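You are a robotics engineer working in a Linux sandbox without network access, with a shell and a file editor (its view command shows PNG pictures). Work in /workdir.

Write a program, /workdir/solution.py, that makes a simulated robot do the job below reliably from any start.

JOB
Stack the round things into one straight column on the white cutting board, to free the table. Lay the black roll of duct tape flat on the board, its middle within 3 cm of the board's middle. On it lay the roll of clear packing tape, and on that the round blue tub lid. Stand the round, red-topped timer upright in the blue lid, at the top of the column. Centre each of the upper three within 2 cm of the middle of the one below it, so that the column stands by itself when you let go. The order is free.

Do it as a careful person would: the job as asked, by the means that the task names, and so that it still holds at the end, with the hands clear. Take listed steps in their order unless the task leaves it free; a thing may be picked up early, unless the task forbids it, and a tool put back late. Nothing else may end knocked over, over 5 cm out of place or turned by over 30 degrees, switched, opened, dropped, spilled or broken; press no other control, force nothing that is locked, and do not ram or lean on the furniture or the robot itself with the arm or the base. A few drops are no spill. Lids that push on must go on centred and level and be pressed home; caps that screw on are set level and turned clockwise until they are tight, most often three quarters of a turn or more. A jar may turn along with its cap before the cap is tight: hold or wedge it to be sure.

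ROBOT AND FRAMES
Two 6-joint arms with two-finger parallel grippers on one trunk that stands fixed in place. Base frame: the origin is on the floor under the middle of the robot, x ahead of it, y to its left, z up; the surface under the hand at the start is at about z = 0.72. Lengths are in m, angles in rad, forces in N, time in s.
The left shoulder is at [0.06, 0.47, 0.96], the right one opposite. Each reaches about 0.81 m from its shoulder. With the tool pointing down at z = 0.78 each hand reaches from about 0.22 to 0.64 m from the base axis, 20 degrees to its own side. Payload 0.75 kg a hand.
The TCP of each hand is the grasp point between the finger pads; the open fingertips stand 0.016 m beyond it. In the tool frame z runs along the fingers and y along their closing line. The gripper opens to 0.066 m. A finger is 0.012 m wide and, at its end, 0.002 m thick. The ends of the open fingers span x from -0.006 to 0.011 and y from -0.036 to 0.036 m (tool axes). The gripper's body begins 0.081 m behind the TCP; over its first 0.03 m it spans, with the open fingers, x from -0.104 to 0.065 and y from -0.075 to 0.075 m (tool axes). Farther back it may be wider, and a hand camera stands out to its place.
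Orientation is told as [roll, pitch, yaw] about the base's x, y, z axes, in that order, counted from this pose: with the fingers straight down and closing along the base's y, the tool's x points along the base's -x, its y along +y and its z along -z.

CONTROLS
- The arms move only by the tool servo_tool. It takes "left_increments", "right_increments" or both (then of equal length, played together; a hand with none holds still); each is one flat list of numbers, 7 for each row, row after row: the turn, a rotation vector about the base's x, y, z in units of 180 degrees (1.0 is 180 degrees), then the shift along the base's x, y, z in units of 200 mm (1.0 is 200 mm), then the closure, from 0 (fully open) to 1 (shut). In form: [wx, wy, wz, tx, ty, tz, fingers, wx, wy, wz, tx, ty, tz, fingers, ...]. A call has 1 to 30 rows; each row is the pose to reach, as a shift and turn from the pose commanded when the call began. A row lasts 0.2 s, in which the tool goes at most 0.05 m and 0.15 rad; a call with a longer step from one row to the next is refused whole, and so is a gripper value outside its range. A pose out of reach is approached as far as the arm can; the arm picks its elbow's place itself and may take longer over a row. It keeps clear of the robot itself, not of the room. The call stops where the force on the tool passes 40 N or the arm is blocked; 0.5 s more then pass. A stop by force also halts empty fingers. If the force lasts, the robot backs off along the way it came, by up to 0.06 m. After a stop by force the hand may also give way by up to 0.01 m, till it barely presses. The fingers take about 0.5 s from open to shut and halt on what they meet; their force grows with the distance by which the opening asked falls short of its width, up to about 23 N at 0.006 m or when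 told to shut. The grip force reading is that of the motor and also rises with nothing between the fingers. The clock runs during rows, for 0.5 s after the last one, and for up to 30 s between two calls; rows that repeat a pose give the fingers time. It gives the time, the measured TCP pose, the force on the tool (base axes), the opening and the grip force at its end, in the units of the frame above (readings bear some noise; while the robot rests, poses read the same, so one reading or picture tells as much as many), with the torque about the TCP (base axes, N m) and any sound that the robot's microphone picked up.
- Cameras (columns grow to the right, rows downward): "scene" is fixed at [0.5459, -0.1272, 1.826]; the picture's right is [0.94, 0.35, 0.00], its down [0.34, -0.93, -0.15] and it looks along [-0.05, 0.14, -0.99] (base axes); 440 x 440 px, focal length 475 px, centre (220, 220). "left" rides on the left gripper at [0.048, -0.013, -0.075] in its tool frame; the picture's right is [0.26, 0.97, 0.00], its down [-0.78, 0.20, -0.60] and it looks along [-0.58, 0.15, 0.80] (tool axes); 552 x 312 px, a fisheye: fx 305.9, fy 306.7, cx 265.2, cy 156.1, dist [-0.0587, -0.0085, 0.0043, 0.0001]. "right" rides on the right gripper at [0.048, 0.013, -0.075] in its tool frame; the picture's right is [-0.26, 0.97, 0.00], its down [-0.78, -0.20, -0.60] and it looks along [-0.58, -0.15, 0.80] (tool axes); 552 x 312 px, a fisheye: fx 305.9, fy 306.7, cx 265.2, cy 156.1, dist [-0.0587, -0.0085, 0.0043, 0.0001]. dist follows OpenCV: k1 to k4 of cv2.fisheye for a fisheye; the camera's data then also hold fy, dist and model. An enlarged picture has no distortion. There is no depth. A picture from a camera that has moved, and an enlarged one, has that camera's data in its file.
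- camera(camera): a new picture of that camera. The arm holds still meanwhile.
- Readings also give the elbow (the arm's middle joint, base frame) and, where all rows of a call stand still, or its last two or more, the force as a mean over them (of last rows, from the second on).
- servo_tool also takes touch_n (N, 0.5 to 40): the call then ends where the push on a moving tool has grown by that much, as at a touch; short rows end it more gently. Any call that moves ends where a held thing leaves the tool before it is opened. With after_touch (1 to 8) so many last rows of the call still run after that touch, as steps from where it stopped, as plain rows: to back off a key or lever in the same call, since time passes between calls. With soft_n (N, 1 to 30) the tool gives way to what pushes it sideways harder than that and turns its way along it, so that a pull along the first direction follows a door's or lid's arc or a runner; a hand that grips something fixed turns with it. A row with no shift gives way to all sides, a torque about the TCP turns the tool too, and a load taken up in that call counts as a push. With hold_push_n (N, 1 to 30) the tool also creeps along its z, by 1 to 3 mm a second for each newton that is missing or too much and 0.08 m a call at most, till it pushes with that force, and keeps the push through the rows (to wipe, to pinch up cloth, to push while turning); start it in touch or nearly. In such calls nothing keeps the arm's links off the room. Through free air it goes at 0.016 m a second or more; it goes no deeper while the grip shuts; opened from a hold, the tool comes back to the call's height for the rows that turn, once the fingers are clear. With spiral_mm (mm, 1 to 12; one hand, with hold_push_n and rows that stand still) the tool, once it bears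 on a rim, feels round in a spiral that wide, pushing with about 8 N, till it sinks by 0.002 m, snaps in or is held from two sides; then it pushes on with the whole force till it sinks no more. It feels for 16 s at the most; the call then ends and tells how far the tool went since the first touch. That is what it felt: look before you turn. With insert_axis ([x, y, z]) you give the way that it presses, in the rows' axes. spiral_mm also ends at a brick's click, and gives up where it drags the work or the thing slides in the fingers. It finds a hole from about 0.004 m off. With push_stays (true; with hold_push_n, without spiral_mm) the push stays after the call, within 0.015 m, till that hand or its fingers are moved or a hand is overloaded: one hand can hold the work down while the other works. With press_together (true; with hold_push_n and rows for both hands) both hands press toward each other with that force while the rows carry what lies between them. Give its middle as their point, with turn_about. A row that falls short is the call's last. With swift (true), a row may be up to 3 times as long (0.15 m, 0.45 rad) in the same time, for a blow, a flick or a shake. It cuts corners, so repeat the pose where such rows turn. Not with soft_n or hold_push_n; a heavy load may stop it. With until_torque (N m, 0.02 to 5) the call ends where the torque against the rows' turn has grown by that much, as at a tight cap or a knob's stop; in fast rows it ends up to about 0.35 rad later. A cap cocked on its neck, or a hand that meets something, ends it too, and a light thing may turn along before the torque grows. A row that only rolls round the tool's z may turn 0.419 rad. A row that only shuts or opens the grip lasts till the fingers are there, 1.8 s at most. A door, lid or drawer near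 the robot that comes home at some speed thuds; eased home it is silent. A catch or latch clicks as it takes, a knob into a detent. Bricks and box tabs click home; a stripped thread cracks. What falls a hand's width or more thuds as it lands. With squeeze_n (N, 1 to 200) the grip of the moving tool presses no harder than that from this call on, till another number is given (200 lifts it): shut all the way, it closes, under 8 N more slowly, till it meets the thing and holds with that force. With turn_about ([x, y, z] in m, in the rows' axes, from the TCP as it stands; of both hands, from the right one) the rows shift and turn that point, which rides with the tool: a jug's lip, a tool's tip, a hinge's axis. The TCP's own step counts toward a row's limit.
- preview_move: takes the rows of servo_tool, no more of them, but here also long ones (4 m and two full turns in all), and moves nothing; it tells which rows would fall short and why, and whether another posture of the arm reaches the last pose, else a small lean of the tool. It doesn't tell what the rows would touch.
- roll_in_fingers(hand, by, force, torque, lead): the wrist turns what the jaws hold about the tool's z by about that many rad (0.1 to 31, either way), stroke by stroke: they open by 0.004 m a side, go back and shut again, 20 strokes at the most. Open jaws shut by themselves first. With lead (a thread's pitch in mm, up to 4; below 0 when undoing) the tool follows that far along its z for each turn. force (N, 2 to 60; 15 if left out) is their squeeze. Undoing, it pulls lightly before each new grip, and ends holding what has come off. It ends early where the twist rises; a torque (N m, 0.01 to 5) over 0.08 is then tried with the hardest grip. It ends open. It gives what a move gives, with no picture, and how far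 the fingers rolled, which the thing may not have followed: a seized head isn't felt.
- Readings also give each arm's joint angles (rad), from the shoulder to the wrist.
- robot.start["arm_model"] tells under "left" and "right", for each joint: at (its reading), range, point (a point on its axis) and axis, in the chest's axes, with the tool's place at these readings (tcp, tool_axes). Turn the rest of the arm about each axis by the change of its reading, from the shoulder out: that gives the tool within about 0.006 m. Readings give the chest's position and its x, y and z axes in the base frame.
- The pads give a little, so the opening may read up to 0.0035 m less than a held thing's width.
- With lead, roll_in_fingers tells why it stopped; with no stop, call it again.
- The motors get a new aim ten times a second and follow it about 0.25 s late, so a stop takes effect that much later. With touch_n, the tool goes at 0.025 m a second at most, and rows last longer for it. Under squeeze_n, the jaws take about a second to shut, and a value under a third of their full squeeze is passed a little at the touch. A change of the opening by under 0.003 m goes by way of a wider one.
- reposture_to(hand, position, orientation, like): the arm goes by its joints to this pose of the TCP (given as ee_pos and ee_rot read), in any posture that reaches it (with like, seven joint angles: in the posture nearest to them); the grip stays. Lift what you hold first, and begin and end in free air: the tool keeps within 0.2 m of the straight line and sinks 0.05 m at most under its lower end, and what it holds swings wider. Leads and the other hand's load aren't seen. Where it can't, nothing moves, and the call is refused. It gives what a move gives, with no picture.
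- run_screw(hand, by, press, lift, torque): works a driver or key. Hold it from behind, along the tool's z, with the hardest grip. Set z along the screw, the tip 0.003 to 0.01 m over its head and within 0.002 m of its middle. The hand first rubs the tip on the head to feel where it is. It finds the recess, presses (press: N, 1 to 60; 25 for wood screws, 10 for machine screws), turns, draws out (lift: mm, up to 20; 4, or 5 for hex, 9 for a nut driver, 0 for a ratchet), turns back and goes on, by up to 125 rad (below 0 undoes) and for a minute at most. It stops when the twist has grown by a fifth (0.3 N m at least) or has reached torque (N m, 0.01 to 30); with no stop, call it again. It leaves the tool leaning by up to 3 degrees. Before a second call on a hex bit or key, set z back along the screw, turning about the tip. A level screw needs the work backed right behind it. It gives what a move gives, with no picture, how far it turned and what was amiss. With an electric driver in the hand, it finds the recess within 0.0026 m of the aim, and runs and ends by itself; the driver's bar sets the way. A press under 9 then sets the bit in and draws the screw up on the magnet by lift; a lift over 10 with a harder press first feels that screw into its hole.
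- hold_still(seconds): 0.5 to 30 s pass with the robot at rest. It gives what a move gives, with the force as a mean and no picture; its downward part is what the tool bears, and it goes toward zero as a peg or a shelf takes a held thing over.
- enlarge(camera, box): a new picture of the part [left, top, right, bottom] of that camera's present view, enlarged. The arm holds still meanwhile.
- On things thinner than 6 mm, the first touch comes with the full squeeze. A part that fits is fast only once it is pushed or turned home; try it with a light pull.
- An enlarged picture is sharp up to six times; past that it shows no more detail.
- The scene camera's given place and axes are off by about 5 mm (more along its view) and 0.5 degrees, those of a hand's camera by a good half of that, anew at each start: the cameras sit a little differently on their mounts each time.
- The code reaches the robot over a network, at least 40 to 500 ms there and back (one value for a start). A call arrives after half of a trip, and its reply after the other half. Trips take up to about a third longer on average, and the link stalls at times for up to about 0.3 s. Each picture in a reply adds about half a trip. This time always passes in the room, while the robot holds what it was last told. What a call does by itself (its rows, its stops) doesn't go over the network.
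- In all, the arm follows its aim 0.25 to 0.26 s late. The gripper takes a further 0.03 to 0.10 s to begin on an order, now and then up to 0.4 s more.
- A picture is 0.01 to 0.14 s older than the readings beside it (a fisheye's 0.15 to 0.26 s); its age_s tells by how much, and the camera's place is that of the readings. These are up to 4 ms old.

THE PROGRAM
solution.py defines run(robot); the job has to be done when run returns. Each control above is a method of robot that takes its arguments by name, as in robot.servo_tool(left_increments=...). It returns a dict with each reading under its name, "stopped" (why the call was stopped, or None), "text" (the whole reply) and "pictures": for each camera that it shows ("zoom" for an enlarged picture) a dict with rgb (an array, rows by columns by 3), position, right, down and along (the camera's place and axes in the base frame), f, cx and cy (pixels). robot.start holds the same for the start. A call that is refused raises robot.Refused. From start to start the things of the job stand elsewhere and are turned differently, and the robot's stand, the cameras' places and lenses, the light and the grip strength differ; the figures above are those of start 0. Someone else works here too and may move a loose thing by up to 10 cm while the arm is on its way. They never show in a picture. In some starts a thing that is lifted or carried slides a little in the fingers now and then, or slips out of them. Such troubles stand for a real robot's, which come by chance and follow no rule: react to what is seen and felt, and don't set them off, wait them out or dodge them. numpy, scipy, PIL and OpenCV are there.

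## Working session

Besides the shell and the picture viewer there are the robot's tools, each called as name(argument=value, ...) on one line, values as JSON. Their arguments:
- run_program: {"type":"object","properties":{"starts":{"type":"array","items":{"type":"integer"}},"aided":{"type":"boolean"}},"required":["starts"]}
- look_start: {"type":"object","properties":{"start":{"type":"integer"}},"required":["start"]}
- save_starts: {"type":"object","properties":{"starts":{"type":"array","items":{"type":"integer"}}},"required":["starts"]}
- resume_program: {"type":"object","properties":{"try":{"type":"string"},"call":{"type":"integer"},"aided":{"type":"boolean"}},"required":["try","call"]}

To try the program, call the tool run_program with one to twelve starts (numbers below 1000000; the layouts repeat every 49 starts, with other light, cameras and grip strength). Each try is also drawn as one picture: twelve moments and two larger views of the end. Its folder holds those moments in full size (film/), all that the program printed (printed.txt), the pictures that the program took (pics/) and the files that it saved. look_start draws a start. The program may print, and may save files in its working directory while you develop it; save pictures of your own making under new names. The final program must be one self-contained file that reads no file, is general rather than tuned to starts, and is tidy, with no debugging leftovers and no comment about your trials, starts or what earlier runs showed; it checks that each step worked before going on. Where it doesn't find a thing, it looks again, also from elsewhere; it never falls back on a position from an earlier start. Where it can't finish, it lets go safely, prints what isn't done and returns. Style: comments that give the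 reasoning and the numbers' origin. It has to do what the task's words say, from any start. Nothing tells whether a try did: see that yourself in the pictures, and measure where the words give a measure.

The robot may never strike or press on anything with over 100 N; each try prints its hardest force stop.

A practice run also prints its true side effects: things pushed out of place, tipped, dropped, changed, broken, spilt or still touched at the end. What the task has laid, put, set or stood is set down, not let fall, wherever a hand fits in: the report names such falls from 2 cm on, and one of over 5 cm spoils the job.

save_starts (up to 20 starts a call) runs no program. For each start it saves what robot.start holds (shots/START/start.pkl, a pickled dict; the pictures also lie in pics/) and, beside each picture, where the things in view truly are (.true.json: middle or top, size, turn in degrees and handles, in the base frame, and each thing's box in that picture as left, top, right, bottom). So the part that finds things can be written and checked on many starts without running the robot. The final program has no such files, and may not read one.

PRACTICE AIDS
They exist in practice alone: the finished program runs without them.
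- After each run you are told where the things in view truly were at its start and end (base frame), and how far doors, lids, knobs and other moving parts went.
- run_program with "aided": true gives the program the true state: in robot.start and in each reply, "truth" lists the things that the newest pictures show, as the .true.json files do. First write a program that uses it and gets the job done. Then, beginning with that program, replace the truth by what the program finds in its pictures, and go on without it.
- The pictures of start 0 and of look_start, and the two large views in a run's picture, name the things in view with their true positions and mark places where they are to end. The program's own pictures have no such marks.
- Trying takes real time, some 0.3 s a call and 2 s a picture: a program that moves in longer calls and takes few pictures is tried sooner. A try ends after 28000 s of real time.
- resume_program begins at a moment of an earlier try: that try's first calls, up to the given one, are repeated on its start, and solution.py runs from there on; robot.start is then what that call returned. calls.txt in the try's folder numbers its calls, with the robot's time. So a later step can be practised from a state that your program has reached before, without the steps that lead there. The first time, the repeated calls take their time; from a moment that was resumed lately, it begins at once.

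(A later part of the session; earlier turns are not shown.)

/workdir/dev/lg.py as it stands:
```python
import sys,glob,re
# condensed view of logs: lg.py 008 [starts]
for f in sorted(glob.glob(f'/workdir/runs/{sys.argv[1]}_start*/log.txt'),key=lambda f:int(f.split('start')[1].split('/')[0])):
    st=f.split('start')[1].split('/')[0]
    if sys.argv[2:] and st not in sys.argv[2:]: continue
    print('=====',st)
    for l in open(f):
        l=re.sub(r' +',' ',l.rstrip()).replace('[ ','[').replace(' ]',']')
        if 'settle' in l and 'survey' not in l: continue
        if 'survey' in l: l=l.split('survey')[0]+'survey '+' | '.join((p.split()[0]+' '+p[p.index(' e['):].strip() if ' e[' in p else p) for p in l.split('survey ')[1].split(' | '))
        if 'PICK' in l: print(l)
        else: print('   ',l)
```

```bash
cd /workdir && cat src/60_hand.py
```

```text
# ----------------------------------------------------------------------------------------------
# The hands: looking closely, gripping, carrying and setting down
# ----------------------------------------------------------------------------------------------

TRAVEL_Z = 0.94         # for empty hands: over the finished column (0.89) and all else on the table
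HAND_FREEDOM = np.array([0.01, 0.01, 0.01, 0.05, 0.05, 0.0])    # a hand's camera is off by about 3 degrees
HELD_FREEDOM = np.array([0.004, 0.004, 0.004, 0.08, 0.08, 0.0])     # about a step of the search for a held thing


class Hand(Arm):
    """An arm with its gripper and camera. Its places are those of its own readings."""

    def __init__(self, robot, name, readings, links):
        super().__init__(robot, name, readings)
        self.links = links      # shared by both hands: (hand, place in the scene, that hand's offset there)
        self.gripped = None     # the thing on which the fingers shut last
        picture = robot.start["pictures"][name]
        self.camera_place = (picture["position"] - self.point) @ self.axes
        self.camera_axes = View(picture).axes @ self.axes
        # The camera sits some millimetres off its given place; the fingers in its picture tell how.
        view = View(picture, self.camera_place, self.camera_axes)
        shifts = grid([-0.01, -0.01], [0.01, 0.01], 0.002, np.arange(-0.012, 0.0121, 0.002))
        fits = [snap(view, FINGERS, *start, np.array([0.01, 0.01, 0.01, 0, 0, 0]))
                for start in likely_places(view, FINGERS, shifts, 0.002, 1)]
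        self.camera_shift = next((-fit.place for fit in fits if fit.support > 0.6), np.zeros(3))

    def link(self, scene_place, place):
        """Note where this hand's readings put a place of the scene; its older notes from near by go."""
        self.links[:] = [link for link in self.links if link[0] is not self or apart(link[1], scene_place) > 0.08]
        self.links.append((self, scene_place, at_height(place - scene_place, 0.0)))

    def from_scene(self, places):
        """Places of the scene in this hand's readings, judged mostly by the nearest notes.

        The two arms' readings differ by up to 2 cm, so the other's notes only serve for a start.
        """
        links = [link for link in self.links if link[0] is self] or self.links
        if not links:
            return places
        weights = np.stack([1 / (np.abs(flat(places - there)) ** 2 + 0.05 ** 2) for _, there, _ in links], axis=-1)
        return places + weights / weights.sum(-1, keepdims=True) @ np.array([link[2] for link in links])

    def look(self, shrink=1):
        """A picture from the hand's camera, with the fingers masked out."""
        picture = shrunk(self.robot.camera(camera=self.name)["pictures"][self.name], shrink)
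        axes = np.array([picture[k] for k in ("right", "down", "along")]).T @ self.camera_axes
        view = View(picture, picture["position"] + axes @ self.camera_shift)
        tcp = picture["position"] - axes @ self.camera_place
        for side in (1, -1):
            for depths in ((0.0, 0.02), (0.02, 0.04), (0.04, 0.06), (0.06, 0.075)):
                view.paint(view.clear, tcp + finger_hull(side, self.width, depths) @ axes.T)
        view.clear = cv2.erode(view.clear, np.ones((9, 9), np.uint8))
        return view

    def sight(self, thing, guess, spread, grip):
        """The place of a level thing whose part at the offset `grip` lies where this one's does."""
        places = grid(guess - spread, guess + spread, 0.004, guess[2] + np.array([-0.009, 0.0, 0.009]))
        fit = thing.fit(self.look(), places, 0.004, HAND_FREEDOM)
        if fit is None:
            raise Trouble(f"the {self.name} hand's camera does not show the {thing.name} where it was")
        way = fit.place + fit.turn @ grip - self.point
        # A slight lean is the hand's own, which is up to 6 degrees off its readings, so the true
        # way to the thing is turned back by as much. A greater one is the thing's.
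        return self.point + (way @ fit.turn if fit.turn[2, 2] > np.cos(0.11) else way) - grip

    def travel(self, pose, obstacles=()):
        """Take the empty hand up, across and down to the pose."""
        points = hand_points(FULL_OPEN)
        pose = self.within_reach(pose)
        pose = pose.shifted(lift_needed(pose, points, obstacles) * UP)
        self.follow([*way_over(self.pose, pose, TRAVEL_Z, points, obstacles), pose], 0.16)
        self.settle(pose, 0.008)

    def park(self):
        """Go out to the side, clear of the things and of the scene camera's view of them."""
        self.let_go()
        home = Pose(np.array([0.27, self.side * 0.70, 1.0]), self.side * 0.8, 0.0)
        if np.linalg.norm(self.point - home.point) > 0.03:
            self.travel(home)
        if self.width < FULL_OPEN - 0.002:
            self.set_fingers(FULL_OPEN)

    @property
    def is_laden(self):
        """Whether the shut fingers have something between them; the lid's wall reads 1.6 mm or more."""
        return self.opening == 0.0 and self.width > 0.0008

    @staticmethod
    def way_out(thing, pose):
        """From a grip to where the open fingers are clear of the thing."""
        if thing.wall:
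            return -pose.axes[:, 2] * (thing.height - thing.tip_height + 0.018) / np.cos(pose.tilt)
        # The timer leaves 2 mm to each finger. Coming from behind, a finger that touches it only
        # nudges it into line; from above it would jam on the cap.
        return 0.025 * UP - 0.05 * pose.ahead

    def pick(self, thing, scene_place, plan, obstacles):
        """Measure the thing from afar and from near by, and grip it."""
        def pose_at(place):
            return grip_pose(thing, place, plan.pick_heading, plan.tilt, plan.side)

        place = self.from_scene(scene_place)
        grip = about_z(plan.pick_heading) @ [0.0, plan.side * thing.wall, thing.height - 0.01]
        # This far ahead of the fingers, the whole of a thing's top shows between and over them.
        far = Pose(place + thing.height * UP, plan.pick_heading, min(plan.tilt, 0.4))
        self.travel(far.shifted(-far.axes @ [-0.046, 0.0, 0.10]), obstacles)
        seen = self.sight(thing, place, 0.04, grip)
        if apart(seen, place) > 0.04:
            raise Trouble(f"the {thing.name} has been moved")
        way_out = self.way_out(thing, pose_at(seen))
        self.follow([pose_at(seen).shifted(way_out + 0.03 * UP), pose_at(seen).shifted(way_out)], 0.08)
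        for _ in range(3):
            self.settle(pose_at(seen).shifted(way_out), 0.002)
            before, seen = seen, self.sight(thing, seen, 0.016, grip)
            if np.linalg.norm(seen - before) < 0.005:
                break
        self.link(scene_place, seen)
        if self.reach_left(pose_at(seen)) < -0.006:
            raise Trouble(f"the {thing.name} lies beyond the reach of this grip")
        if thing.opening < FULL_OPEN:
            self.set_fingers(thing.opening)
        self.settle(pose_at(seen).shifted(way_out), 0.002)
        self.follow([pose_at(seen)], 0.035)
        self.settle(pose_at(seen), 0.003, blocked=0.014)
        self.gripped = thing
        self.set_fingers(0.0, rows=6)
        if not thing.held_width[0] < self.width < thing.held_width[1]:
            width = self.width
            self.release(thing)
            raise Trouble(f"the fingers closed to {width * 1000:.1f} mm, which is no grip on the {thing.name}")

    def droop(self, thing, plan, before):
        """How much lower than planned the held thing's foot hangs; as before if the camera can't tell."""
        if not self.is_laden:
            raise Trouble(f"the {thing.name} has slipped from the fingers")
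        level = self.axes @ Pose(0, 0.0, plan.tilt).axes.T
        planned = self.point - level @ grip_offset(thing, plan.tilt, plan.side)
        # Between the flat pads it can only slide and swing in their plane.
        slides = grid([-0.015, 0], [0.021, 0], 0.003, np.arange(thing.tip_height - thing.height, 0.007, 0.003))
        swings = [level @ Rotation.from_rotvec([0, angle, 0]).as_matrix() for angle in np.linspace(-0.45, 0.45, 7)]
        view = self.look(shrink=2)      # so near, edges are twice as wide as the fit expects
        fits = [snap(view, thing.outline, *start, HELD_FREEDOM)
                for start in likely_places(view, thing.outline, planned + slides @ level.T, 0.003, 4, swings)]
        fit = best_fit(f for f in fits if f.support > 0.75 and f.in_view > 0.15)
        if fit is None:
            return before
        return max(planned[2] - (fit.place + ring_of(thing.radius, 16) @ fit.turn.T)[:, 2].min(), 0.0)

    def carry(self, thing, pose, plan, obstacles, check):
        """Take the held thing, low over the table, to just over this pose. Returns its droop.

        The hand stops to see how the thing hangs when it is up, before it passes over what it is
        to stand on, and over that. At the last two stops, `check` may object to going on.
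        """
        offset, lean = grip_offset(thing, plan.tilt, plan.side), Pose(0, 0.0, plan.tilt).axes
        foot = np.concatenate([ring_of(thing.radius, 16), ring_of(thing.radius / 2, 6)])
        points = np.concatenate([hand_points(self.width), (foot - offset) @ lean])
        start, end = self.pose._replace(tilt=plan.tilt).shifted(0.03 * UP), pose.shifted(CLEARANCE * UP)
        way = [*way_over(start, end, BOARD_Z + CLEARANCE + offset[2], points, obstacles), end]
        middles = [p.point - about_z(p.heading) @ offset for p in way]
        near = sum(apart(middle, middles[-1]) > thing.radius + DUCT_TAPE.radius + 0.015 for middle in middles)
        self.follow(way[:1], 0.06)
        droop = self.droop(thing, plan, 0.01)       # pinched rings mostly droop by about that much
        for leg in (way[:near], way[max(near - 1, 0):]) if near > 1 else (way,):
            self.follow([p.shifted(droop * UP) for p in leg], 0.1)
            self.settle(leg[-1].shifted(droop * UP), 0.004)
            check()
            droop = self.droop(thing, plan, droop)
        return droop

    def feel_down(self, most):
        """Lower the hand until it stays behind its command. Returns whether it did within `most`.

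        The force readings are swamped by friction, but the joints are soft: at about 1 N for each
        millimetre, 5 mm tell that the weight has been taken over, and press very little.
        """
        step, behind = 0.003, 0.0
        for _ in range(int(most / step)):
            before = self.point[2]
            self.send([np.array([0, 0, 0, 0, 0, -step])])
            # Forgetting a little at each step keeps the slow changes of friction from adding up.
            behind = max(behind + step - (before - self.point[2]) - 0.0005, 0.0)
            if behind > 0.005:
                self.send([np.array([0, 0, 0, 0, 0, behind])] * 2)
                return True
        return False

    def set_down(self, thing, pose, droop):
        """Lower the held thing from just over this pose until it stands."""
        # The readings' height errs by up to 13 mm from one posture to another.
        low = pose.shifted((droop + 0.014) * UP)
        # The joints must be under way downward first, or their friction would feel like a touch.
        if self.point[2] < low.point[2] + 0.012:
            self.follow([low.shifted(0.02 * UP)], 0.04)
        top = self.point[2]
        for _ in range(3):
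            self.follow([low], 0.025)
            if self.point[2] < top - 0.005:
                break
        if not self.feel_down(droop + 0.042):
            raise Trouble(f"the {thing.name} met nothing to stand on")

    def release(self, thing):
        """Open the fingers a little, so that they drag nothing, and draw them out the way they came in."""
        pose = self.pose
        self.set_fingers(min(self.width + 0.014, FULL_OPEN))
        clear = pose.shifted(self.way_out(thing, pose))
        self.follow([clear, clear.shifted(0.02 * UP)], 0.04)

    def put(self, thing, scene_place, heading, plan, obstacles, check=lambda: None):
        """Carry the held thing to this place and leave it there. Returns where, by the readings."""
        place = self.from_scene(scene_place)
        pose = grip_pose(thing, place, heading, plan.tilt, plan.side)
        pose = pose.shifted(-thing.creep * pose.ahead)
        self.set_down(thing, pose, self.carry(thing, pose, plan, obstacles, check))
        place = place + at_height(self.point - pose.point, 0.0)
        self.release(thing)
        return place

    def let_go(self):
        """Set whatever is still in the fingers down on what is right below it."""
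        if self.is_laden:
            with suppress(Trouble):     # a stop on the way down is a touch as well
                self.follow([self.pose.shifted(-0.01 * UP)], 0.025)
                self.feel_down(self.point[2] - TABLE_Z)
            self.release(self.gripped)

    def search(self, fit_in):
        """Look over the table from three places until `fit_in` finds something in a view.

        Returns the fit, with its place in the scene, and that view; or None.
        """
        found = None
        for heading in self.side * np.array([-0.5, 0.1, -1.0]):
            pose = Pose(at_height(self.shoulder, 1.02), heading, 0.0)
            self.travel(pose.shifted(0.32 * pose.ahead))
            view = self.look()
            fit = fit_in(view)
            if fit and abs(fit.place[2] - TABLE_Z) < 0.035:
                found = fit._replace(place=2 * fit.place - self.from_scene(fit.place)), view
                break
        self.park()
        return found
```

```bash
cd /workdir && cat src/70_job.py; cat dev/wrap.py; cat dev/build.sh
```

```text
# ----------------------------------------------------------------------------------------------
# The scene camera
# ----------------------------------------------------------------------------------------------

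Sighting = namedtuple("Sighting", "place lean view")
TABLE_AREA = ([0.15, -0.7], [0.95, 0.7])    # from the robot's bench to beyond the arms' reach


class Scene:
    """The table as the fixed camera sees it. Its places may all be off by 2 cm, but alike."""

    def __init__(self, robot):
        self.robot = robot
        self.camera_shift = np.zeros(3)
        self.view = self.board = None

    def look(self):
        picture = self.robot.camera(camera="scene")["pictures"]["scene"]
        self.view = View(picture, picture["position"] + self.camera_shift)

    def close_up(self, place):
        """An enlarged picture of 13 cm to each side of this place."""
        half = 0.13 * self.view.scale_at(place)
        middle = np.clip(self.view.project(place), half, np.array(self.view.clear.shape[::-1]) - half)
        box = [int(round(x)) for x in (*(middle - half), *(middle + half))]
        picture = self.robot.enlarge(camera="scene", box=box)["pictures"]["zoom"]
        return View(picture, picture["position"] + self.camera_shift)

    def find_board(self):
        """Whether the board shows in the present view. The first time, its size corrects the camera's height."""
        fit = fit_board(self.view, np.array([0.02, 0.02, 0.0 if self.board else 0.01, 0, 0, 0.1]), self.board)
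        if fit:
            self.camera_shift += (BOARD_Z - fit.place[2]) * UP
            self.view.position += (BOARD_Z - fit.place[2]) * UP
            self.board = fit._replace(place=at_height(fit.place, BOARD_Z))
        return fit is not None

    def heights_at(self, thing, place):
        """The heights at which the thing may stand here: on table or board, or in the column."""
        on_board = (np.abs((place - self.board.place) @ self.board.turn)[:2] < BOARD_HALF).all()
        ground = BOARD_Z if on_board else TABLE_Z
        return sorted({ground, level_of(thing) if apart(place, self.board.place) < 0.14 else ground})

    def measure(self, thing, guess, spread=0.04, cover=()):
        """The thing within `spread` of the guess, from an enlarged picture, or None.

        `cover` holds the things that hide a part of it, with their places.
        """
        view = self.close_up(guess + thing.height * UP)
        for other, place in cover:
            view.paint(view.clear, other.hull(place, 0.003))
        places = grid(guess - spread, guess + spread, 0.003, self.heights_at(thing, guess))
        fit = thing.fit(view, places, 0.003, np.array([0.01, 0.01, 0.01, 0.03, 0.03, 0]))
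        if fit is None:
            return None
        # Its size in the picture tells its height within 1 cm: enough to tell what it stands on.
        top = fit.place + thing.height * fit.turn[:, 2]
        foot = top[2] - thing.height
        height = min(self.heights_at(thing, top), key=lambda z: abs(z - foot))
        if abs(height - foot) > 0.02:
            height = foot
        if height < TABLE_Z:
            return None
        ray = top - view.position
        place = at_height(top + ray * (height - foot) / ray[2], height)
        return Sighting(place, np.arccos(min(fit.turn[2, 2], 1.0)), view)

    def search(self, thing):
        """Try the likeliest places of the whole view, one after the other."""
        middle = self.board.place
        places = np.concatenate([grid(*TABLE_AREA, 0.008, [TABLE_Z]),
                                 grid(middle - 0.06, middle + 0.06, 0.008, [level_of(thing)])])
        places = places[thing.has_colour(self.view, places)]
        sightings = (self.measure(thing, place) for place, _ in likely_places(self.view, thing.outline, places, 0.008, 4))
        return next(filter(None, sightings), None)


# ----------------------------------------------------------------------------------------------
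# The job
# ----------------------------------------------------------------------------------------------

MOST_MOVES = 20         # four to eight are needed if nothing goes wrong


def patiently(step):
    """Try a step that does no harm when repeated, up to three times."""
    for _ in range(2):
        try:
            return step()
        except Trouble as trouble:
            print(f"Once more after this: {trouble}.")
    return step()


class Job:
    """Look, make the one move that is due, and look again, until the column stands."""

    def __init__(self, robot):
        readings, links = dict(robot.start), []
        self.hands = [Hand(robot, name, readings, links) for name in ("left", "right")]
        self.scene = Scene(robot)
        self.seen = {}                                  # each thing's latest sighting
        self.set_downs = dict.fromkeys(COLUMN, 0)       # how often each has been put on the column
        self.unsettled = set()                          # things that left the fingers without a set-down
        self.undone = COLUMN                            # what the last full look did not show in place
        self.misses = []                                # (hand, place, heading) of grips that went wrong
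        self.last_put = None                            # (hand, thing, where by the hand's readings)

    def things_on(self, thing):
        """The things that were last seen on this one, directly or higher up."""
        place = self.seen[thing].place
        return [other for other, (there, *_) in self.seen.items()
                if apart(there, place) < 0.05 and there[2] + other.height > place[2] + thing.height]

    def search_from_hands(self, fit_in, name):
        """What the scene camera misses is looked for from both hands. Returns a fit and its view."""
        found = next(filter(None, (hand.search(fit_in) for hand in self.hands)), None)
        if found is None:
            raise Trouble(f"no camera shows the {name} resting level")
        return found

    def find_board(self):
        if not self.scene.find_board():
            freedom = HAND_FREEDOM + [0, 0, 0, 0, 0, 0.1]
            fit, _ = self.search_from_hands(lambda view: fit_board(view, freedom), "cutting board")
            self.scene.board = fit._replace(place=at_height(fit.place, BOARD_Z))

    def find(self, thing):
        """Look where the thing was last, then all over the table, then from the hands."""
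        sighting = None
        if thing in self.seen:
            cover = [(other, self.seen[other].place) for other in self.things_on(thing)]
            if cover and thing is not LID:
                return self.seen[thing]     # a roll's top does not show under a thing; the lid's rim does
            sighting = self.scene.measure(thing, self.seen[thing].place, cover=cover)
        sighting = sighting or self.scene.search(thing)
        if sighting is None:
            places = grid(*TABLE_AREA, 0.008, [TABLE_Z + 0.005])
            fit, view = self.search_from_hands(lambda view: thing.fit(view, places, 0.008, HAND_FREEDOM), thing.name)
            sighting = Sighting(at_height(fit.place, self.scene.heights_at(thing, fit.place)[0]), 0.0, view)
        return sighting

    def survey(self):
        """With the hands parked, bring all sightings up to date, from the column's top down."""
        for hand in self.hands:
            hand.park()
        self.scene.look()
        self.find_board()
        for thing in reversed(COLUMN):
            self.seen[thing] = self.find(thing)
        if self.last_put:
            hand, thing, place = self.last_put
            if apart(hand.from_scene(self.seen[thing].place), place) < 0.03:
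                hand.link(self.seen[thing].place, place)
            self.last_put = None

    def goal_of(self, thing):
        below = self.scene.board if thing is COLUMN[0] else self.seen[COLUMN[COLUMN.index(thing) - 1]]
        return at_height(below.place, level_of(thing))

    def is_in_place(self, thing):
        """Whether it stands level at its height and well within its limit (3 cm or 2 cm).

        What is off by over 0.7 of the limit is set again, once; after that 0.85 will do, which
        still leaves the 3 mm by which the pictures may err. What fell into place is set again too.
        """
        sighting, goal = self.seen[thing], self.goal_of(thing)
        settled = self.set_downs[thing] > 1 or self.things_on(thing)
        limit = (0.03 if thing is COLUMN[0] else 0.02) * (0.85 if settled else 0.7)
        return (apart(sighting.place, goal) < limit and abs(sighting.place[2] - goal[2]) < 0.001
                and sighting.lean < 0.15 and thing not in self.unsettled)

    def next_move(self):
        """The thing to move and its goal; the goal is None if the move is only to make room."""
        thing, *upper = self.undone
        goal = self.goal_of(thing)
        in_the_way = self.things_on(thing) + [
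            other for other in upper if apart(self.seen[other].place, goal) < other.radius + thing.radius + 0.005]
        if in_the_way:
            return max(in_the_way, key=lambda other: self.seen[other].place[2] + other.height), None
        return thing, goal

    def obstacles(self, things, hand=None):
        places = [hand.from_scene(self.seen[t].place) if hand else self.seen[t].place for t in things]
        return [Obstacle(place, t.radius, place[2] + t.height) for t, place in zip(things, places)]

    def free_spots(self, thing):
        """Places on the board with room for the fingers, away from its middle and the other things."""
        board, half = self.scene.board, BOARD_HALF - thing.radius - 0.015
        taken = [board.place] + [sighting.place for other, sighting in self.seen.items() if other is not thing]
        spots = board.place + grid(-half, half, half[1] / 3, [0.0]) @ board.turn.T
        return [spot for spot in spots if all(apart(spot, place) > thing.radius + 0.085 for place in taken)]

    def check_support(self, thing):
        """Make sure that what the thing is to stand on has not been moved meanwhile, unless the arm hides it."""
        if thing is COLUMN[0]:
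            return      # the board is wide enough to take the roll even after a shift of 10 cm
        below = COLUMN[COLUMN.index(thing) - 1]
        now = self.scene.measure(below, self.seen[below].place, spread=0.1)
        if now and apart(now.place, self.seen[below].place) > 0.02:
            self.seen[below] = now
            raise Trouble(f"the {below.name} has been moved")

    def move(self, thing, goal):
        """One grip: take the thing to its goal, or to a spot from which another grip can."""
        sighting = self.seen[thing]
        others = [other for other in COLUMN if other is not thing]
        # What the thing stands on, or is to stand on, lies below the fingers in any case.
        beside = [other for other in others if thing not in self.things_on(other)
                  and (goal is None or apart(self.seen[other].place, goal) > 0.04)]
        plan = plan_move(self.hands, thing, sighting, goal, self.free_spots(thing), self.obstacles(beside), self.misses)
        hand, arrives = plan.arm, plan.goal is goal
        try:
            hand.pick(thing, sighting.place, plan, self.obstacles(others, hand))
        except Trouble:
            self.misses.append((hand, sighting.place, plan.pick_heading))
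            raise
        self.unsettled.add(thing)
        try:
            put = hand.put(thing, plan.goal, plan.place_heading, plan, self.obstacles(others, hand),
                           lambda: arrives and self.check_support(thing))
        except Trouble:
            if hand.is_laden:       # a chance slip is no fault of the plan, but anything else may be
                self.misses.append((hand, plan.goal, plan.place_heading))
                hand.put(thing, sighting.place, plan.pick_heading, plan, self.obstacles(others, hand))
            raise
        self.unsettled.remove(thing)
        self.seen[thing] = sighting._replace(place=plan.goal)
        self.set_downs[thing] += arrives
        self.last_put = (hand, thing, put)

    def do(self):
        """Go on until a look shows the finished column; raises Trouble if that cannot be had."""
        for moves_left in range(MOST_MOVES, -1, -1):
            patiently(self.survey)
            self.undone = list(dropwhile(self.is_in_place, COLUMN))
            if not self.undone:
                return
            if moves_left:
                try:
                    self.move(*self.next_move())
                except Trouble as trouble:
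                    print(f"Looking again after this: {trouble}.")
        raise Trouble(f"{MOST_MOVES} moves were not enough")


def run(robot):
    job = Job(robot)
    try:
        job.do()
        print("The column stands.")
    except Trouble as trouble:
        for hand in job.hands:
            with suppress(Trouble):
                patiently(hand.park)
        print(f"Giving up: {trouble}. Not stacked: {', '.join(thing.name for thing in job.undone)}.")


# ---------------- dev logging ----------------
import pickle as _pk, traceback as _tb
np.set_printoptions(precision=1, suppress=True, linewidth=200)
_L = []; _P = []; _T = {}; _S = dict(t=0.0, n=0, held=None)
_NAMES = {'duct tape': 'duct tape', 'packing tape': 'packing tape roll', 'tub lid': 'tub lid', 'timer': 'kitchen timer'}
def _log(*a): _L.append(f"[{_S['n']:3d} {_S['t']:5.0f}] " + ' '.join(str(x) for x in a))
def _mm(v): return np.round(np.asarray(v) * 1000, 1)
def _true(thing):
    t = _T.get(_NAMES[thing.name])
    if t is None: return np.full(3, np.nan), np.nan
    return np.array(t['centre']) - [0, 0, t['size'][2] / 2], t.get('tilt')
class _R:
    def __init__(s, r): s.r = r; s.start = r.start; s.Refused = r.Refused
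    def __getattr__(s, k):
        def f(**kw):
            r = getattr(s.r, k)(**kw); _S['n'] += 1; _S['t'] = r.get('time_s', _S['t'])
            if r.get('truth'):
                tr = r['truth']; tr = tr['things'] if isinstance(tr, dict) else tr
                for t in tr:
                    if t.get('centre'): _T[t['name']] = t
            if r.get('stopped'): _log('STOP', r['stopped'])
            if r.get('pictures'): _P.append((_S['n'], k, _S['held'], {a: b for a, b in r.items() if a != 'text'}))
            for line in r.get('text', '').split('\n'):
                if 'sound' in line.lower() or 'thud' in line.lower(): _log('SOUND', line)
            return r
        return f
def _wrap(cls, name, after=None, before=None):
    old = getattr(cls, name)
    def new(self, *a, **k):
        if before: before(self, *a, **k)
        r = old(self, *a, **k)
        if after: after(r, self, *a, **k)
        return r
    setattr(cls, name, new)
_wrap(Job, 'survey', lambda r, j: _log('survey', ' | '.join(f"{t.name[:4]} {_mm(j.seen[t].place)} e{_mm(j.seen[t].place - _true(t)[0])} l{np.degrees(j.seen[t].lean):.0f}/{_true(t)[1]} off{apart(j.seen[t].place, j.goal_of(t)) * 1000:.0f}" for t in COLUMN), '| board', _mm(_T['cutting board']['centre'][:2]) if _T else ''))
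_wrap(Hand, 'pick', lambda r, h, t, *a: _log('gripped w', _mm(h.width), 'tcp-true', _mm((h.point - _true(t)[0]) @ about_z(h.pose.heading)), 'F', h.readings[h.name + '_finger_force']),
      lambda h, t, p, plan, o: _log('PICK', t.name, h.name, f'cost {plan.cost:.2f} tilt {plan.tilt:.2f} side {plan.side} h {plan.pick_heading:.2f}->{plan.place_heading:.2f}', _mm(p), '->', _mm(plan.goal), 'want', _mm(grip_offset(t, plan.tilt, plan.side))))
_wrap(Hand, 'sight', lambda r, h, t, g, *a: _log('  sight d', _mm(r - g), 'e', _mm(r - _true(t)[0])))
_wrap(Arm, 'settle', lambda r, h, p, w, **k: _log('    settle', _S['e'], '->', _mm(h.point - h.within_reach(p).point)), lambda h, p, w, **k: _S.update(e=_mm(h.point - h.within_reach(p).point)))
def _held(r, h, t, plan, before):
    _S['held'] = None
    _log('  droop', _mm(r), '(kept)' if r is before else '', 'w', _mm(h.width), 'tcp-true', _mm((h.point - _true(t)[0]) @ about_z(h.pose.heading)), 'tilt', _true(t)[1])
_wrap(Hand, 'droop', _held, lambda h, t, plan, b: _S.update(held=(h.name, t.name, plan.tilt, plan.side, h.width, tuple(h.pose), h.camera_shift)))
_Z = []
_wrap(Arm, 'send', lambda r, h, rows, **k: _Z.append(h.point[2]))
_wrap(Hand, 'feel_down', lambda r, h, m: _log('  feel', r, _mm(np.diff(_Z))), lambda h, m: (_Z.clear(), _Z.append(h.point[2])))
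_wrap(Hand, 'set_down', lambda r, h, t, p, d: _log('  down at', _mm(h.point - p.point), 'w', _mm(h.width)))
_run = run; _print = print
def print(*a): _log(*a); _print(*a)
def run(robot):
    try: _run(_R(robot))
    except Exception: _log(_tb.format_exc()); _print(_tb.format_exc()[-600:])
    finally:
        open('log.txt', 'w').write('\n'.join(_L) + '\n'); _pk.dump((robot.start, _P), open('pics.pkl', 'wb'))
#!/bin/bash
cd /workdir; if [ "$1" = final ]; then cat src/*.py > solution.py; else cat src/*.py dev/wrap.py $@ > solution.py; fi; python -m py_compile solution.py && wc -l solution.py
```

```bash
cd /workdir && python dev/lg.py 012 19 | cut -c1-420 | grep -v settle | head -60; ls runs | tail -15
```

```text
===== 19
    [7 9] survey duct e[9.9 -16.6 0.] l1/0 off411 | pack e[10.3 -12.7 0.] l1/0 off301 | tub e[1.9 -20.1 0.] l0/0 off762 | time e[-0.7 -15.7 0.] l1/0 off281 | board [479. -8.]
[7 9] PICK duct tape left cost 0.16 tilt 0.53 side -1 h -0.44->-0.96 [697.9 322.4 720.] -> [479.9 -26.1 731.5] want [8.9 -48. 35.9]
    [9 22] sight d [-6.9 21. -3.1] e [3. 4.3 -3.1]
    [14 27] sight d [-0.5 0.4 -0.8] e [2.5 4.7 -3.8]
    [17 34] gripped w 19.5 tcp-true [5.1 -41.3 29.8] F 32.8
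    [19 36] droop 4.0 w 19.5 tcp-true [4.8 -42.2 30.2] tilt 1
    [23 43] droop 2.8 w 19.5 tcp-true [2.9 -38.8 31.8] tilt 1
    [25 46] droop 3.1 w 19.4 tcp-true [1.6 -37.3 33.] tilt 1
    [35 56] feel True [-2.1 -4.3 -2.6 -3.7 -3.1 -0.8 0.1 0.2 0.]
    [35 56] down at [-1.9 0.1 -2.] w 19.4
    [44 68] survey duct e[4.9 -13.5 0.5] l4/0 off15 | pack e[10.3 -12.6 0.] l1/0 off407 | tub e[1.9 -20.1 0.] l0/0 off762 | time e[-0.7 -15.7 0.] l1/0 off281 | board [479. -8.]
[44 68] PICK packing tape left cost 0.20 tilt 0.30 side -1 h 0.44->-1.40 [402.3 378.4 720.] -> [464.9 -23.5 779.5] want [6.6 -45. 35.6]
    [46 75] sight d [-6.7 4.1 -3.2] e [0.9 11.9 -3.2]
    [48 78] sight d [0. -3.6 1.] e [0.9 8.3 -2.2]
    [51 85] gripped w 13.3 tcp-true [6.6 -36.5 33.4] F 33.0
    [53 87] droop 0.5 w 13.3 tcp-true [4.1 -38.1 31.9] tilt 1
    [56 92] droop 0.0 w 13.2 tcp-true [-3.1 -38.3 30.4] tilt 5
    [59 96] droop 0.0 (kept) w 13.3 tcp-true [-5.4 -41.4 32.6] tilt 6
    [67 105] feel True [-1.9 -4.5 -2.7 -1.7 0. 0. 0.]
    [67 105] down at [-0.5 -1.7 1.4] w 13.3
    [76 119] survey duct e[4.9 -13.5 0.5] l4/0 off15 | pack e[3.9 -14.1 0.5] l1/0 off9 | tub e[1.9 -20.1 0.] l0/0 off374 | time e[-0.7 -15.8 0.] l1/0 off281 | board [479. -8.]
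[76 119] PICK tub lid right cost 0.17 tilt 0.45 side -1 h -0.09->0.79 [704.9 -321.1 720.] -> [472.9 -28.1 827.5] want [-0.3 -54. 25.9]
    [78 126] sight d [2.6 -4.3 2.6] e [-0.6 -2.8 2.6]
    [80 130] sight d [1.8 0.9 -0.] e [1.2 -1.9 2.6]
    [85 138] gripped w 2.3 tcp-true [-4.6 -52.5 30.3] F 32.9
    [87 140] droop 4.2 w 1.7 tcp-true [-4.2 -51.5 33.6] tilt 5
    [90 144] droop 3.3 w 1.7 tcp-true [-4.8 -51.3 32.8] tilt 4
    [95 151] droop 5.9 w 1.7 tcp-true [-2.6 -49.8 35.3] tilt 5
    [105 163] feel True [-3.5 -2.2 -1.5 -1.7 -1.6 -2.7 -0.8 0.1 0.1]
    [105 163] down at [0.9 0.9 4.9] w 2.2
    [112 174] survey duct e[4.9 -13.5 0.5] l4/0 off15 | pack e[3.9 -14.1 0.5] l1/0 off9 | tub e[4.5 -13.6 -0.5] l2/0 off9 | time e[-0.7 -15.7 0.] l1/0 off338 | board [479. -8.]
[112 174] PICK timer right cost 0.20 tilt 0.38 side 0 h -0.52->0.87 [426.3 -356.7 720.] -> [480.5 -23.6 831.5] want [0. 0. 33.8]
    [114 180] sight d [-2.3 -1.3 -3.7] e [-6.4 -0.4 -3.7]
    [116 183] sight d [0.4 -1.1 2.7] e [-6. -1.5 -1.]
    [119 189] gripped w 61.8 tcp-true [-3.3 -1.3 33.9] F 33.7
    [121 191] droop 1.5 w 61.8 tcp-true [-2.5 -0.7 34.] tilt 0
    [124 196] droop 2.2 w 60.9 tcp-true [0.3 2. 37.5] tilt 3
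    [128 201] droop 3.4 w 60.9 tcp-true [2.4 2.5 39.6] tilt 3
    [136 210] feel True [-1.7 -3.5 -2.9 -1.4 0.1 -0.4 -0.2]
    [136 210] down at [3.1 0.4 6.9] w 60.9
    [142 220] survey duct e[4.9 -13.5 0.5] l4/0 off15 | pack e[3.9 -14.1 0.5] l1/0 off9 | tub e[4.7 -13.7 0.5] l0/0 off10 | time e[3.7 -13. -0.5] l1/0 off1 | board [479. -8.]
    [142 220] The column stands.
011_start6
011_start7
011_start8
012_start15
012_start16
012_start17
012_start18
012_start19
012_start20
012_start21
012_start23
012_start24
012_start25
012_start26
012_start27
```

```bash
cd /workdir && python dev/lg.py 012 23 | cut -c1-330 | grep -v settle | head -70; python dev/bias.py 009 010 011 012
```

```text
===== 23
    [7 11] survey duct e[-12.9 2.9 0.] l1/0 off380 | pack e[-14.6 4.2 0.] l1/0 off343 | tub e[-11.7 0. 0.] l1/0 off680 | time e[-12. -1.1 0.] l1/0 off190 | board [479. -49.]
[7 11] PICK duct tape left cost 0.21 tilt 0.53 side 1 h 0.09->-0.70 [690.1 258.9 720.] -> [463.5 -46.4 731.5] want [8.9 48. 35.9]
    [9 24] sight d [12.4 -4.9 -0.6] e [-0.4 -2. -0.6]
    [12 29] sight d [-0.9 3.2 0.8] e [-1.3 1.2 0.2]
    [18 40] gripped w 18.8 tcp-true [1.6 47.9 35.8] F 22.9
    [20 42] droop 4.2 w 18.7 tcp-true [1.7 47.9 35.5] tilt 1
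    [23 48] droop 4.8 w 18.7 tcp-true [2.9 46.6 37.9] tilt 1
    [26 53] droop 0.8 w 18.7 tcp-true [3.8 45. 39.4] tilt 1
    [34 63] feel True [-2.6 -2.4 -3.1 -1.3 -0.1 0. 0.]
    [34 63] down at [-2.5 -2.8 3.4] w 18.7
    [44 80] survey duct e[-12.7 0.7 0.5] l1/0 off5 | pack e[-14.6 4.2 0.] l1/0 off382 | tub e[-11.7 0. 0.] l1/0 off680 | time e[-12. -1.2 0.] l1/0 off190 | board [479. -49.]
[44 80] PICK packing tape left cost 0.51 tilt 0.53 side 1 h -1.40->-0.52 [353.4 323.2 720.] -> [459.3 -44.3 779.5] want [8.9 45. 35.9]
    [46 89] sight d [5.9 1.1 -0.7] e [3.6 1.4 -0.7]
    [50 96] sight d [1.7 0.5 0.9] e [5.3 2. 0.2]
    [53 103] gripped w 15.4 tcp-true [0.4 48.6 35.9] F 22.7
    [55 105] droop 3.9 w 15.4 tcp-true [1.2 48.7 36.2] tilt 2
    [56 109] STOP stopped in row 10 (left hand): the held thing left the tool; the commanded pose is now the measured one
    [56 109] Looking again after this: stopped in row 10 (left hand): the held thing left the tool; the commanded pose is now the measured one.
    [66 119] survey duct e[-12.7 0.7 0.5] l1/0 off5 | pack e[-14. 3.8 0.] l1/0 off317 | tub e[-11.7 0. 0.] l1/0 off615 | time e[-12.1 -1.1 0.] l1/0 off190 | board [479. -49.]
[66 119] PICK packing tape left cost 0.44 tilt 0.53 side 1 h -1.40->-0.52 [369. 259.8 720.] -> [459.3 -44.3 779.5] want [8.9 45. 35.9]
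    [68 133] sight d [-1.1 -0.8 0.2] e [4. 0.6 0.2]
    [72 139] sight d [1.9 0.2 0.5] e [5.9 0.8 0.8]
    [77 149] gripped w 14.7 tcp-true [1.1 48.3 36.2] F 22.9
    [79 151] droop 35.1 w 12.8 tcp-true [-0.7 48.5 64.4] tilt 1
    [82 156] droop 32.9 w 12.8 tcp-true [-0.2 43. 69.] tilt 4
    [86 161] droop 32.9 (kept) w 12.8 tcp-true [-2.8 41.4 69.] tilt 5
    [87 165] STOP stopped in row 5 (left hand): the held thing left the tool; the commanded pose is now the measured one
    [87 165] Looking again after this: stopped in row 5 (left hand): the held thing left the tool; the commanded pose is now the measured one.
    [94 175] survey duct e[-12.7 0.7 0.5] l1/0 off5 | pack e[-12.1 2.2 0.5] l1/0 off21 | tub e[-11.7 0. 0.] l1/0 off290 | time e[-12. -1.1 0.] l1/0 off190 | board [479. -49.]
[94 175] PICK packing tape right cost 0.30 tilt 0.22 side -1 h 0.00->0.70 [479.9 -45.8 779.5] -> [459.3 -44.3 779.5] want [5.2 -45. 35.4]
    [96 187] sight d [0.3 1.1 -1.7] e [1.7 -3.2 -1.2]
    [101 195] sight d [-1.3 -0.8 0.6] e [0.3 -3.9 -0.6]
    [105 203] gripped w 14.2 tcp-true [4.7 -48.6 35.] F 23.0
    [107 205] droop 2.9 w 14.7 tcp-true [3. -49.2 36.8] tilt 2
    [112 212] droop 2.9 (kept) w 14.2 tcp-true [1.2 -48.2 38.8] tilt 2
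    [123 227] feel True [-1.6 -4. -2.5 -3.4 -2.1 -0.7 -1.8 -0.6 0. 0.]
    [123 227] down at [-0.3 0.9 0.3] w 14.2
    [132 242] survey duct e[-12.7 0.7 0.5] l1/0 off5 | pack e[-11.8 1.2 0.5] l1/0 off0 | tub e[-11.7 0. 0.] l1/0 off301 | time e[-12. -1.1 0.] l1/0 off190 | board [479. -49.]
[132 242] PICK tub lid right cost 0.08 tilt 0.22 side -1 h 0.61->0.70 [591.3 -314. 720.] -> [459.2 -43.8 827.5] want [1.3 -54. 25.4]
    [134 251] sight d [-0.3 4.1 0.1] e [0.2 -1.6 0.1]
    [138 257] sight d [-0.2 -0.7 0.2] e [-0.1 -2.3 0.2]
    [141 264] gripped w 2.3 tcp-true [-1.7 -53.9 27.] F 23.1
    [143 266] droop 10.7 w 2.1 tcp-true [-1.9 -52.7 30.2] tilt 5
    [146 271] droop 7.7 w 2.1 tcp-true [-3.8 -53. 28.8] tilt 5
    [151 280] droop 9.3 w 2.1 tcp-true [-3.3 -54.4 30.9] tilt 5
    [164 296] feel True [-3.2 -3.7 -2.9 -2.4 -2.2 -2.2 -2.3 -3.6 0. 0. -0.3 0.]
    [164 296] down at [2.4 0.6 0.1] w 2.1
    [172 312] survey duct e[-12.7 0.7 0.5] l1/0 off5 | pack e[-11.8 1.2 0.5] l1/0 off0 | tub e[-12.1 0.9 -0.5] l2/0 off5 | time e[-12. -1.2 0.] l1/0 off318 | board [479. -49.]
[172 312] PICK timer right cost 0.04 tilt 0.22 side 0 h 0.61->0.79 [406. -357.2 720.] -> [463.9 -44.1 831.5] want [0. 0. 33.4]
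    [174 318] sight d [-0.8 2.9 -2.6] e [-1.6 -1.2 -2.6]
    [178 324] sight d [1.7 -0.7 2.1] e [0.1 -1.9 -0.5]
    [180 330] gripped w 61.0 tcp-true [1. -2.1 33.9] F 23.4
    [182 332] droop 3.0 w 61.0 tcp-true [0.7 -2.2 33.1] tilt 0
    [186 338] droop 0.5 w 61.0 tcp-true [0.3 -2.1 32.4] tilt 0
    [189 342] droop 3.7 w 61.0 tcp-true [-0.1 -2.6 33.2] tilt 0
    [199 355] feel True [-4.3 -2.4 -3.4 -2. -2.5 -0.8 -0.1 -0.1 0.1]
    [199 355] down at [0. 0.1 -0.7] w 61.0
    [205 366] survey duct e[-12.7 0.7 0.5] l1/0 off5 | pack e[-11.8 1.2 0.5] l1/0 off0 | tub e[-11.9 1.1 0.5] l3/0 off6 | time e[-11.6 1.3 -0.5] l0/0 off5 | board [479. -49.]
    [205 366] The column stands.
duc 0 20 ahead 2.9±4.6 left*side 1.9±3.0 held-ahead 3.6±2.5 gripped-ahead 3.5 down-ahead 1.5 base xy 2.6 -0.6 max 10 downz 1.4±1.8
duc 0.42 27 ahead 6.8±7.8 left*side 0.8±5.1 held-ahead 7.6±2.7 gripped-ahead 5.6 down-ahead 1.3 base xy 4.1 -3.4 max 26 downz 6.6±5.1
pac 0 31 ahead 3.8±3.8 left*side -0.5±3.4 held-ahead 3.8±2.8 gripped-ahead 2.8 down-ahead 1.8 base xy 1.7 -1.5 max 13 downz -0.1±2.6
pac 0.42 16 ahead 4.2±3.9 left*side 3.0±5.1 held-ahead 7.3±3.4 gripped-ahead 4.6 down-ahead 1.2 base xy 1.7 0.7 max 16 downz 3.8±3.8
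tub 0 27 ahead 0.8±5.0 left*side 1.6±2.5 held-ahead 1.5±3.6 gripped-ahead 1.5 down-ahead 1.9 base xy 0.9 -0.9 max 12 downz 0.1±1.8
tub 0.42 8 ahead 2.5±8.4 left*side -0.0±4.0 held-ahead 1.9±2.6 gripped-ahead 1.4 down-ahead 2.4 base xy 1.5 2.0 max 22 downz 1.6±2.6
tim 0 27 ahead 1.9±5.0 left*side 0.9±2.0 held-ahead -0.4±2.5 gripped-ahead -0.2 down-ahead 2.1 base xy 0.9 2.4 max 12 downz 1.7±6.8
tim 0.42 5 ahead -1.7±3.5 left*side 0.9±2.0 held-ahead -2.5±2.6 gripped-ahead 1.4 down-ahead 1.2 base xy -1.8 -0.6 max 6 downz 3.2±3.9
```

```bash
cd /workdir && dev/build.sh
```

```text
1288 solution.py
```

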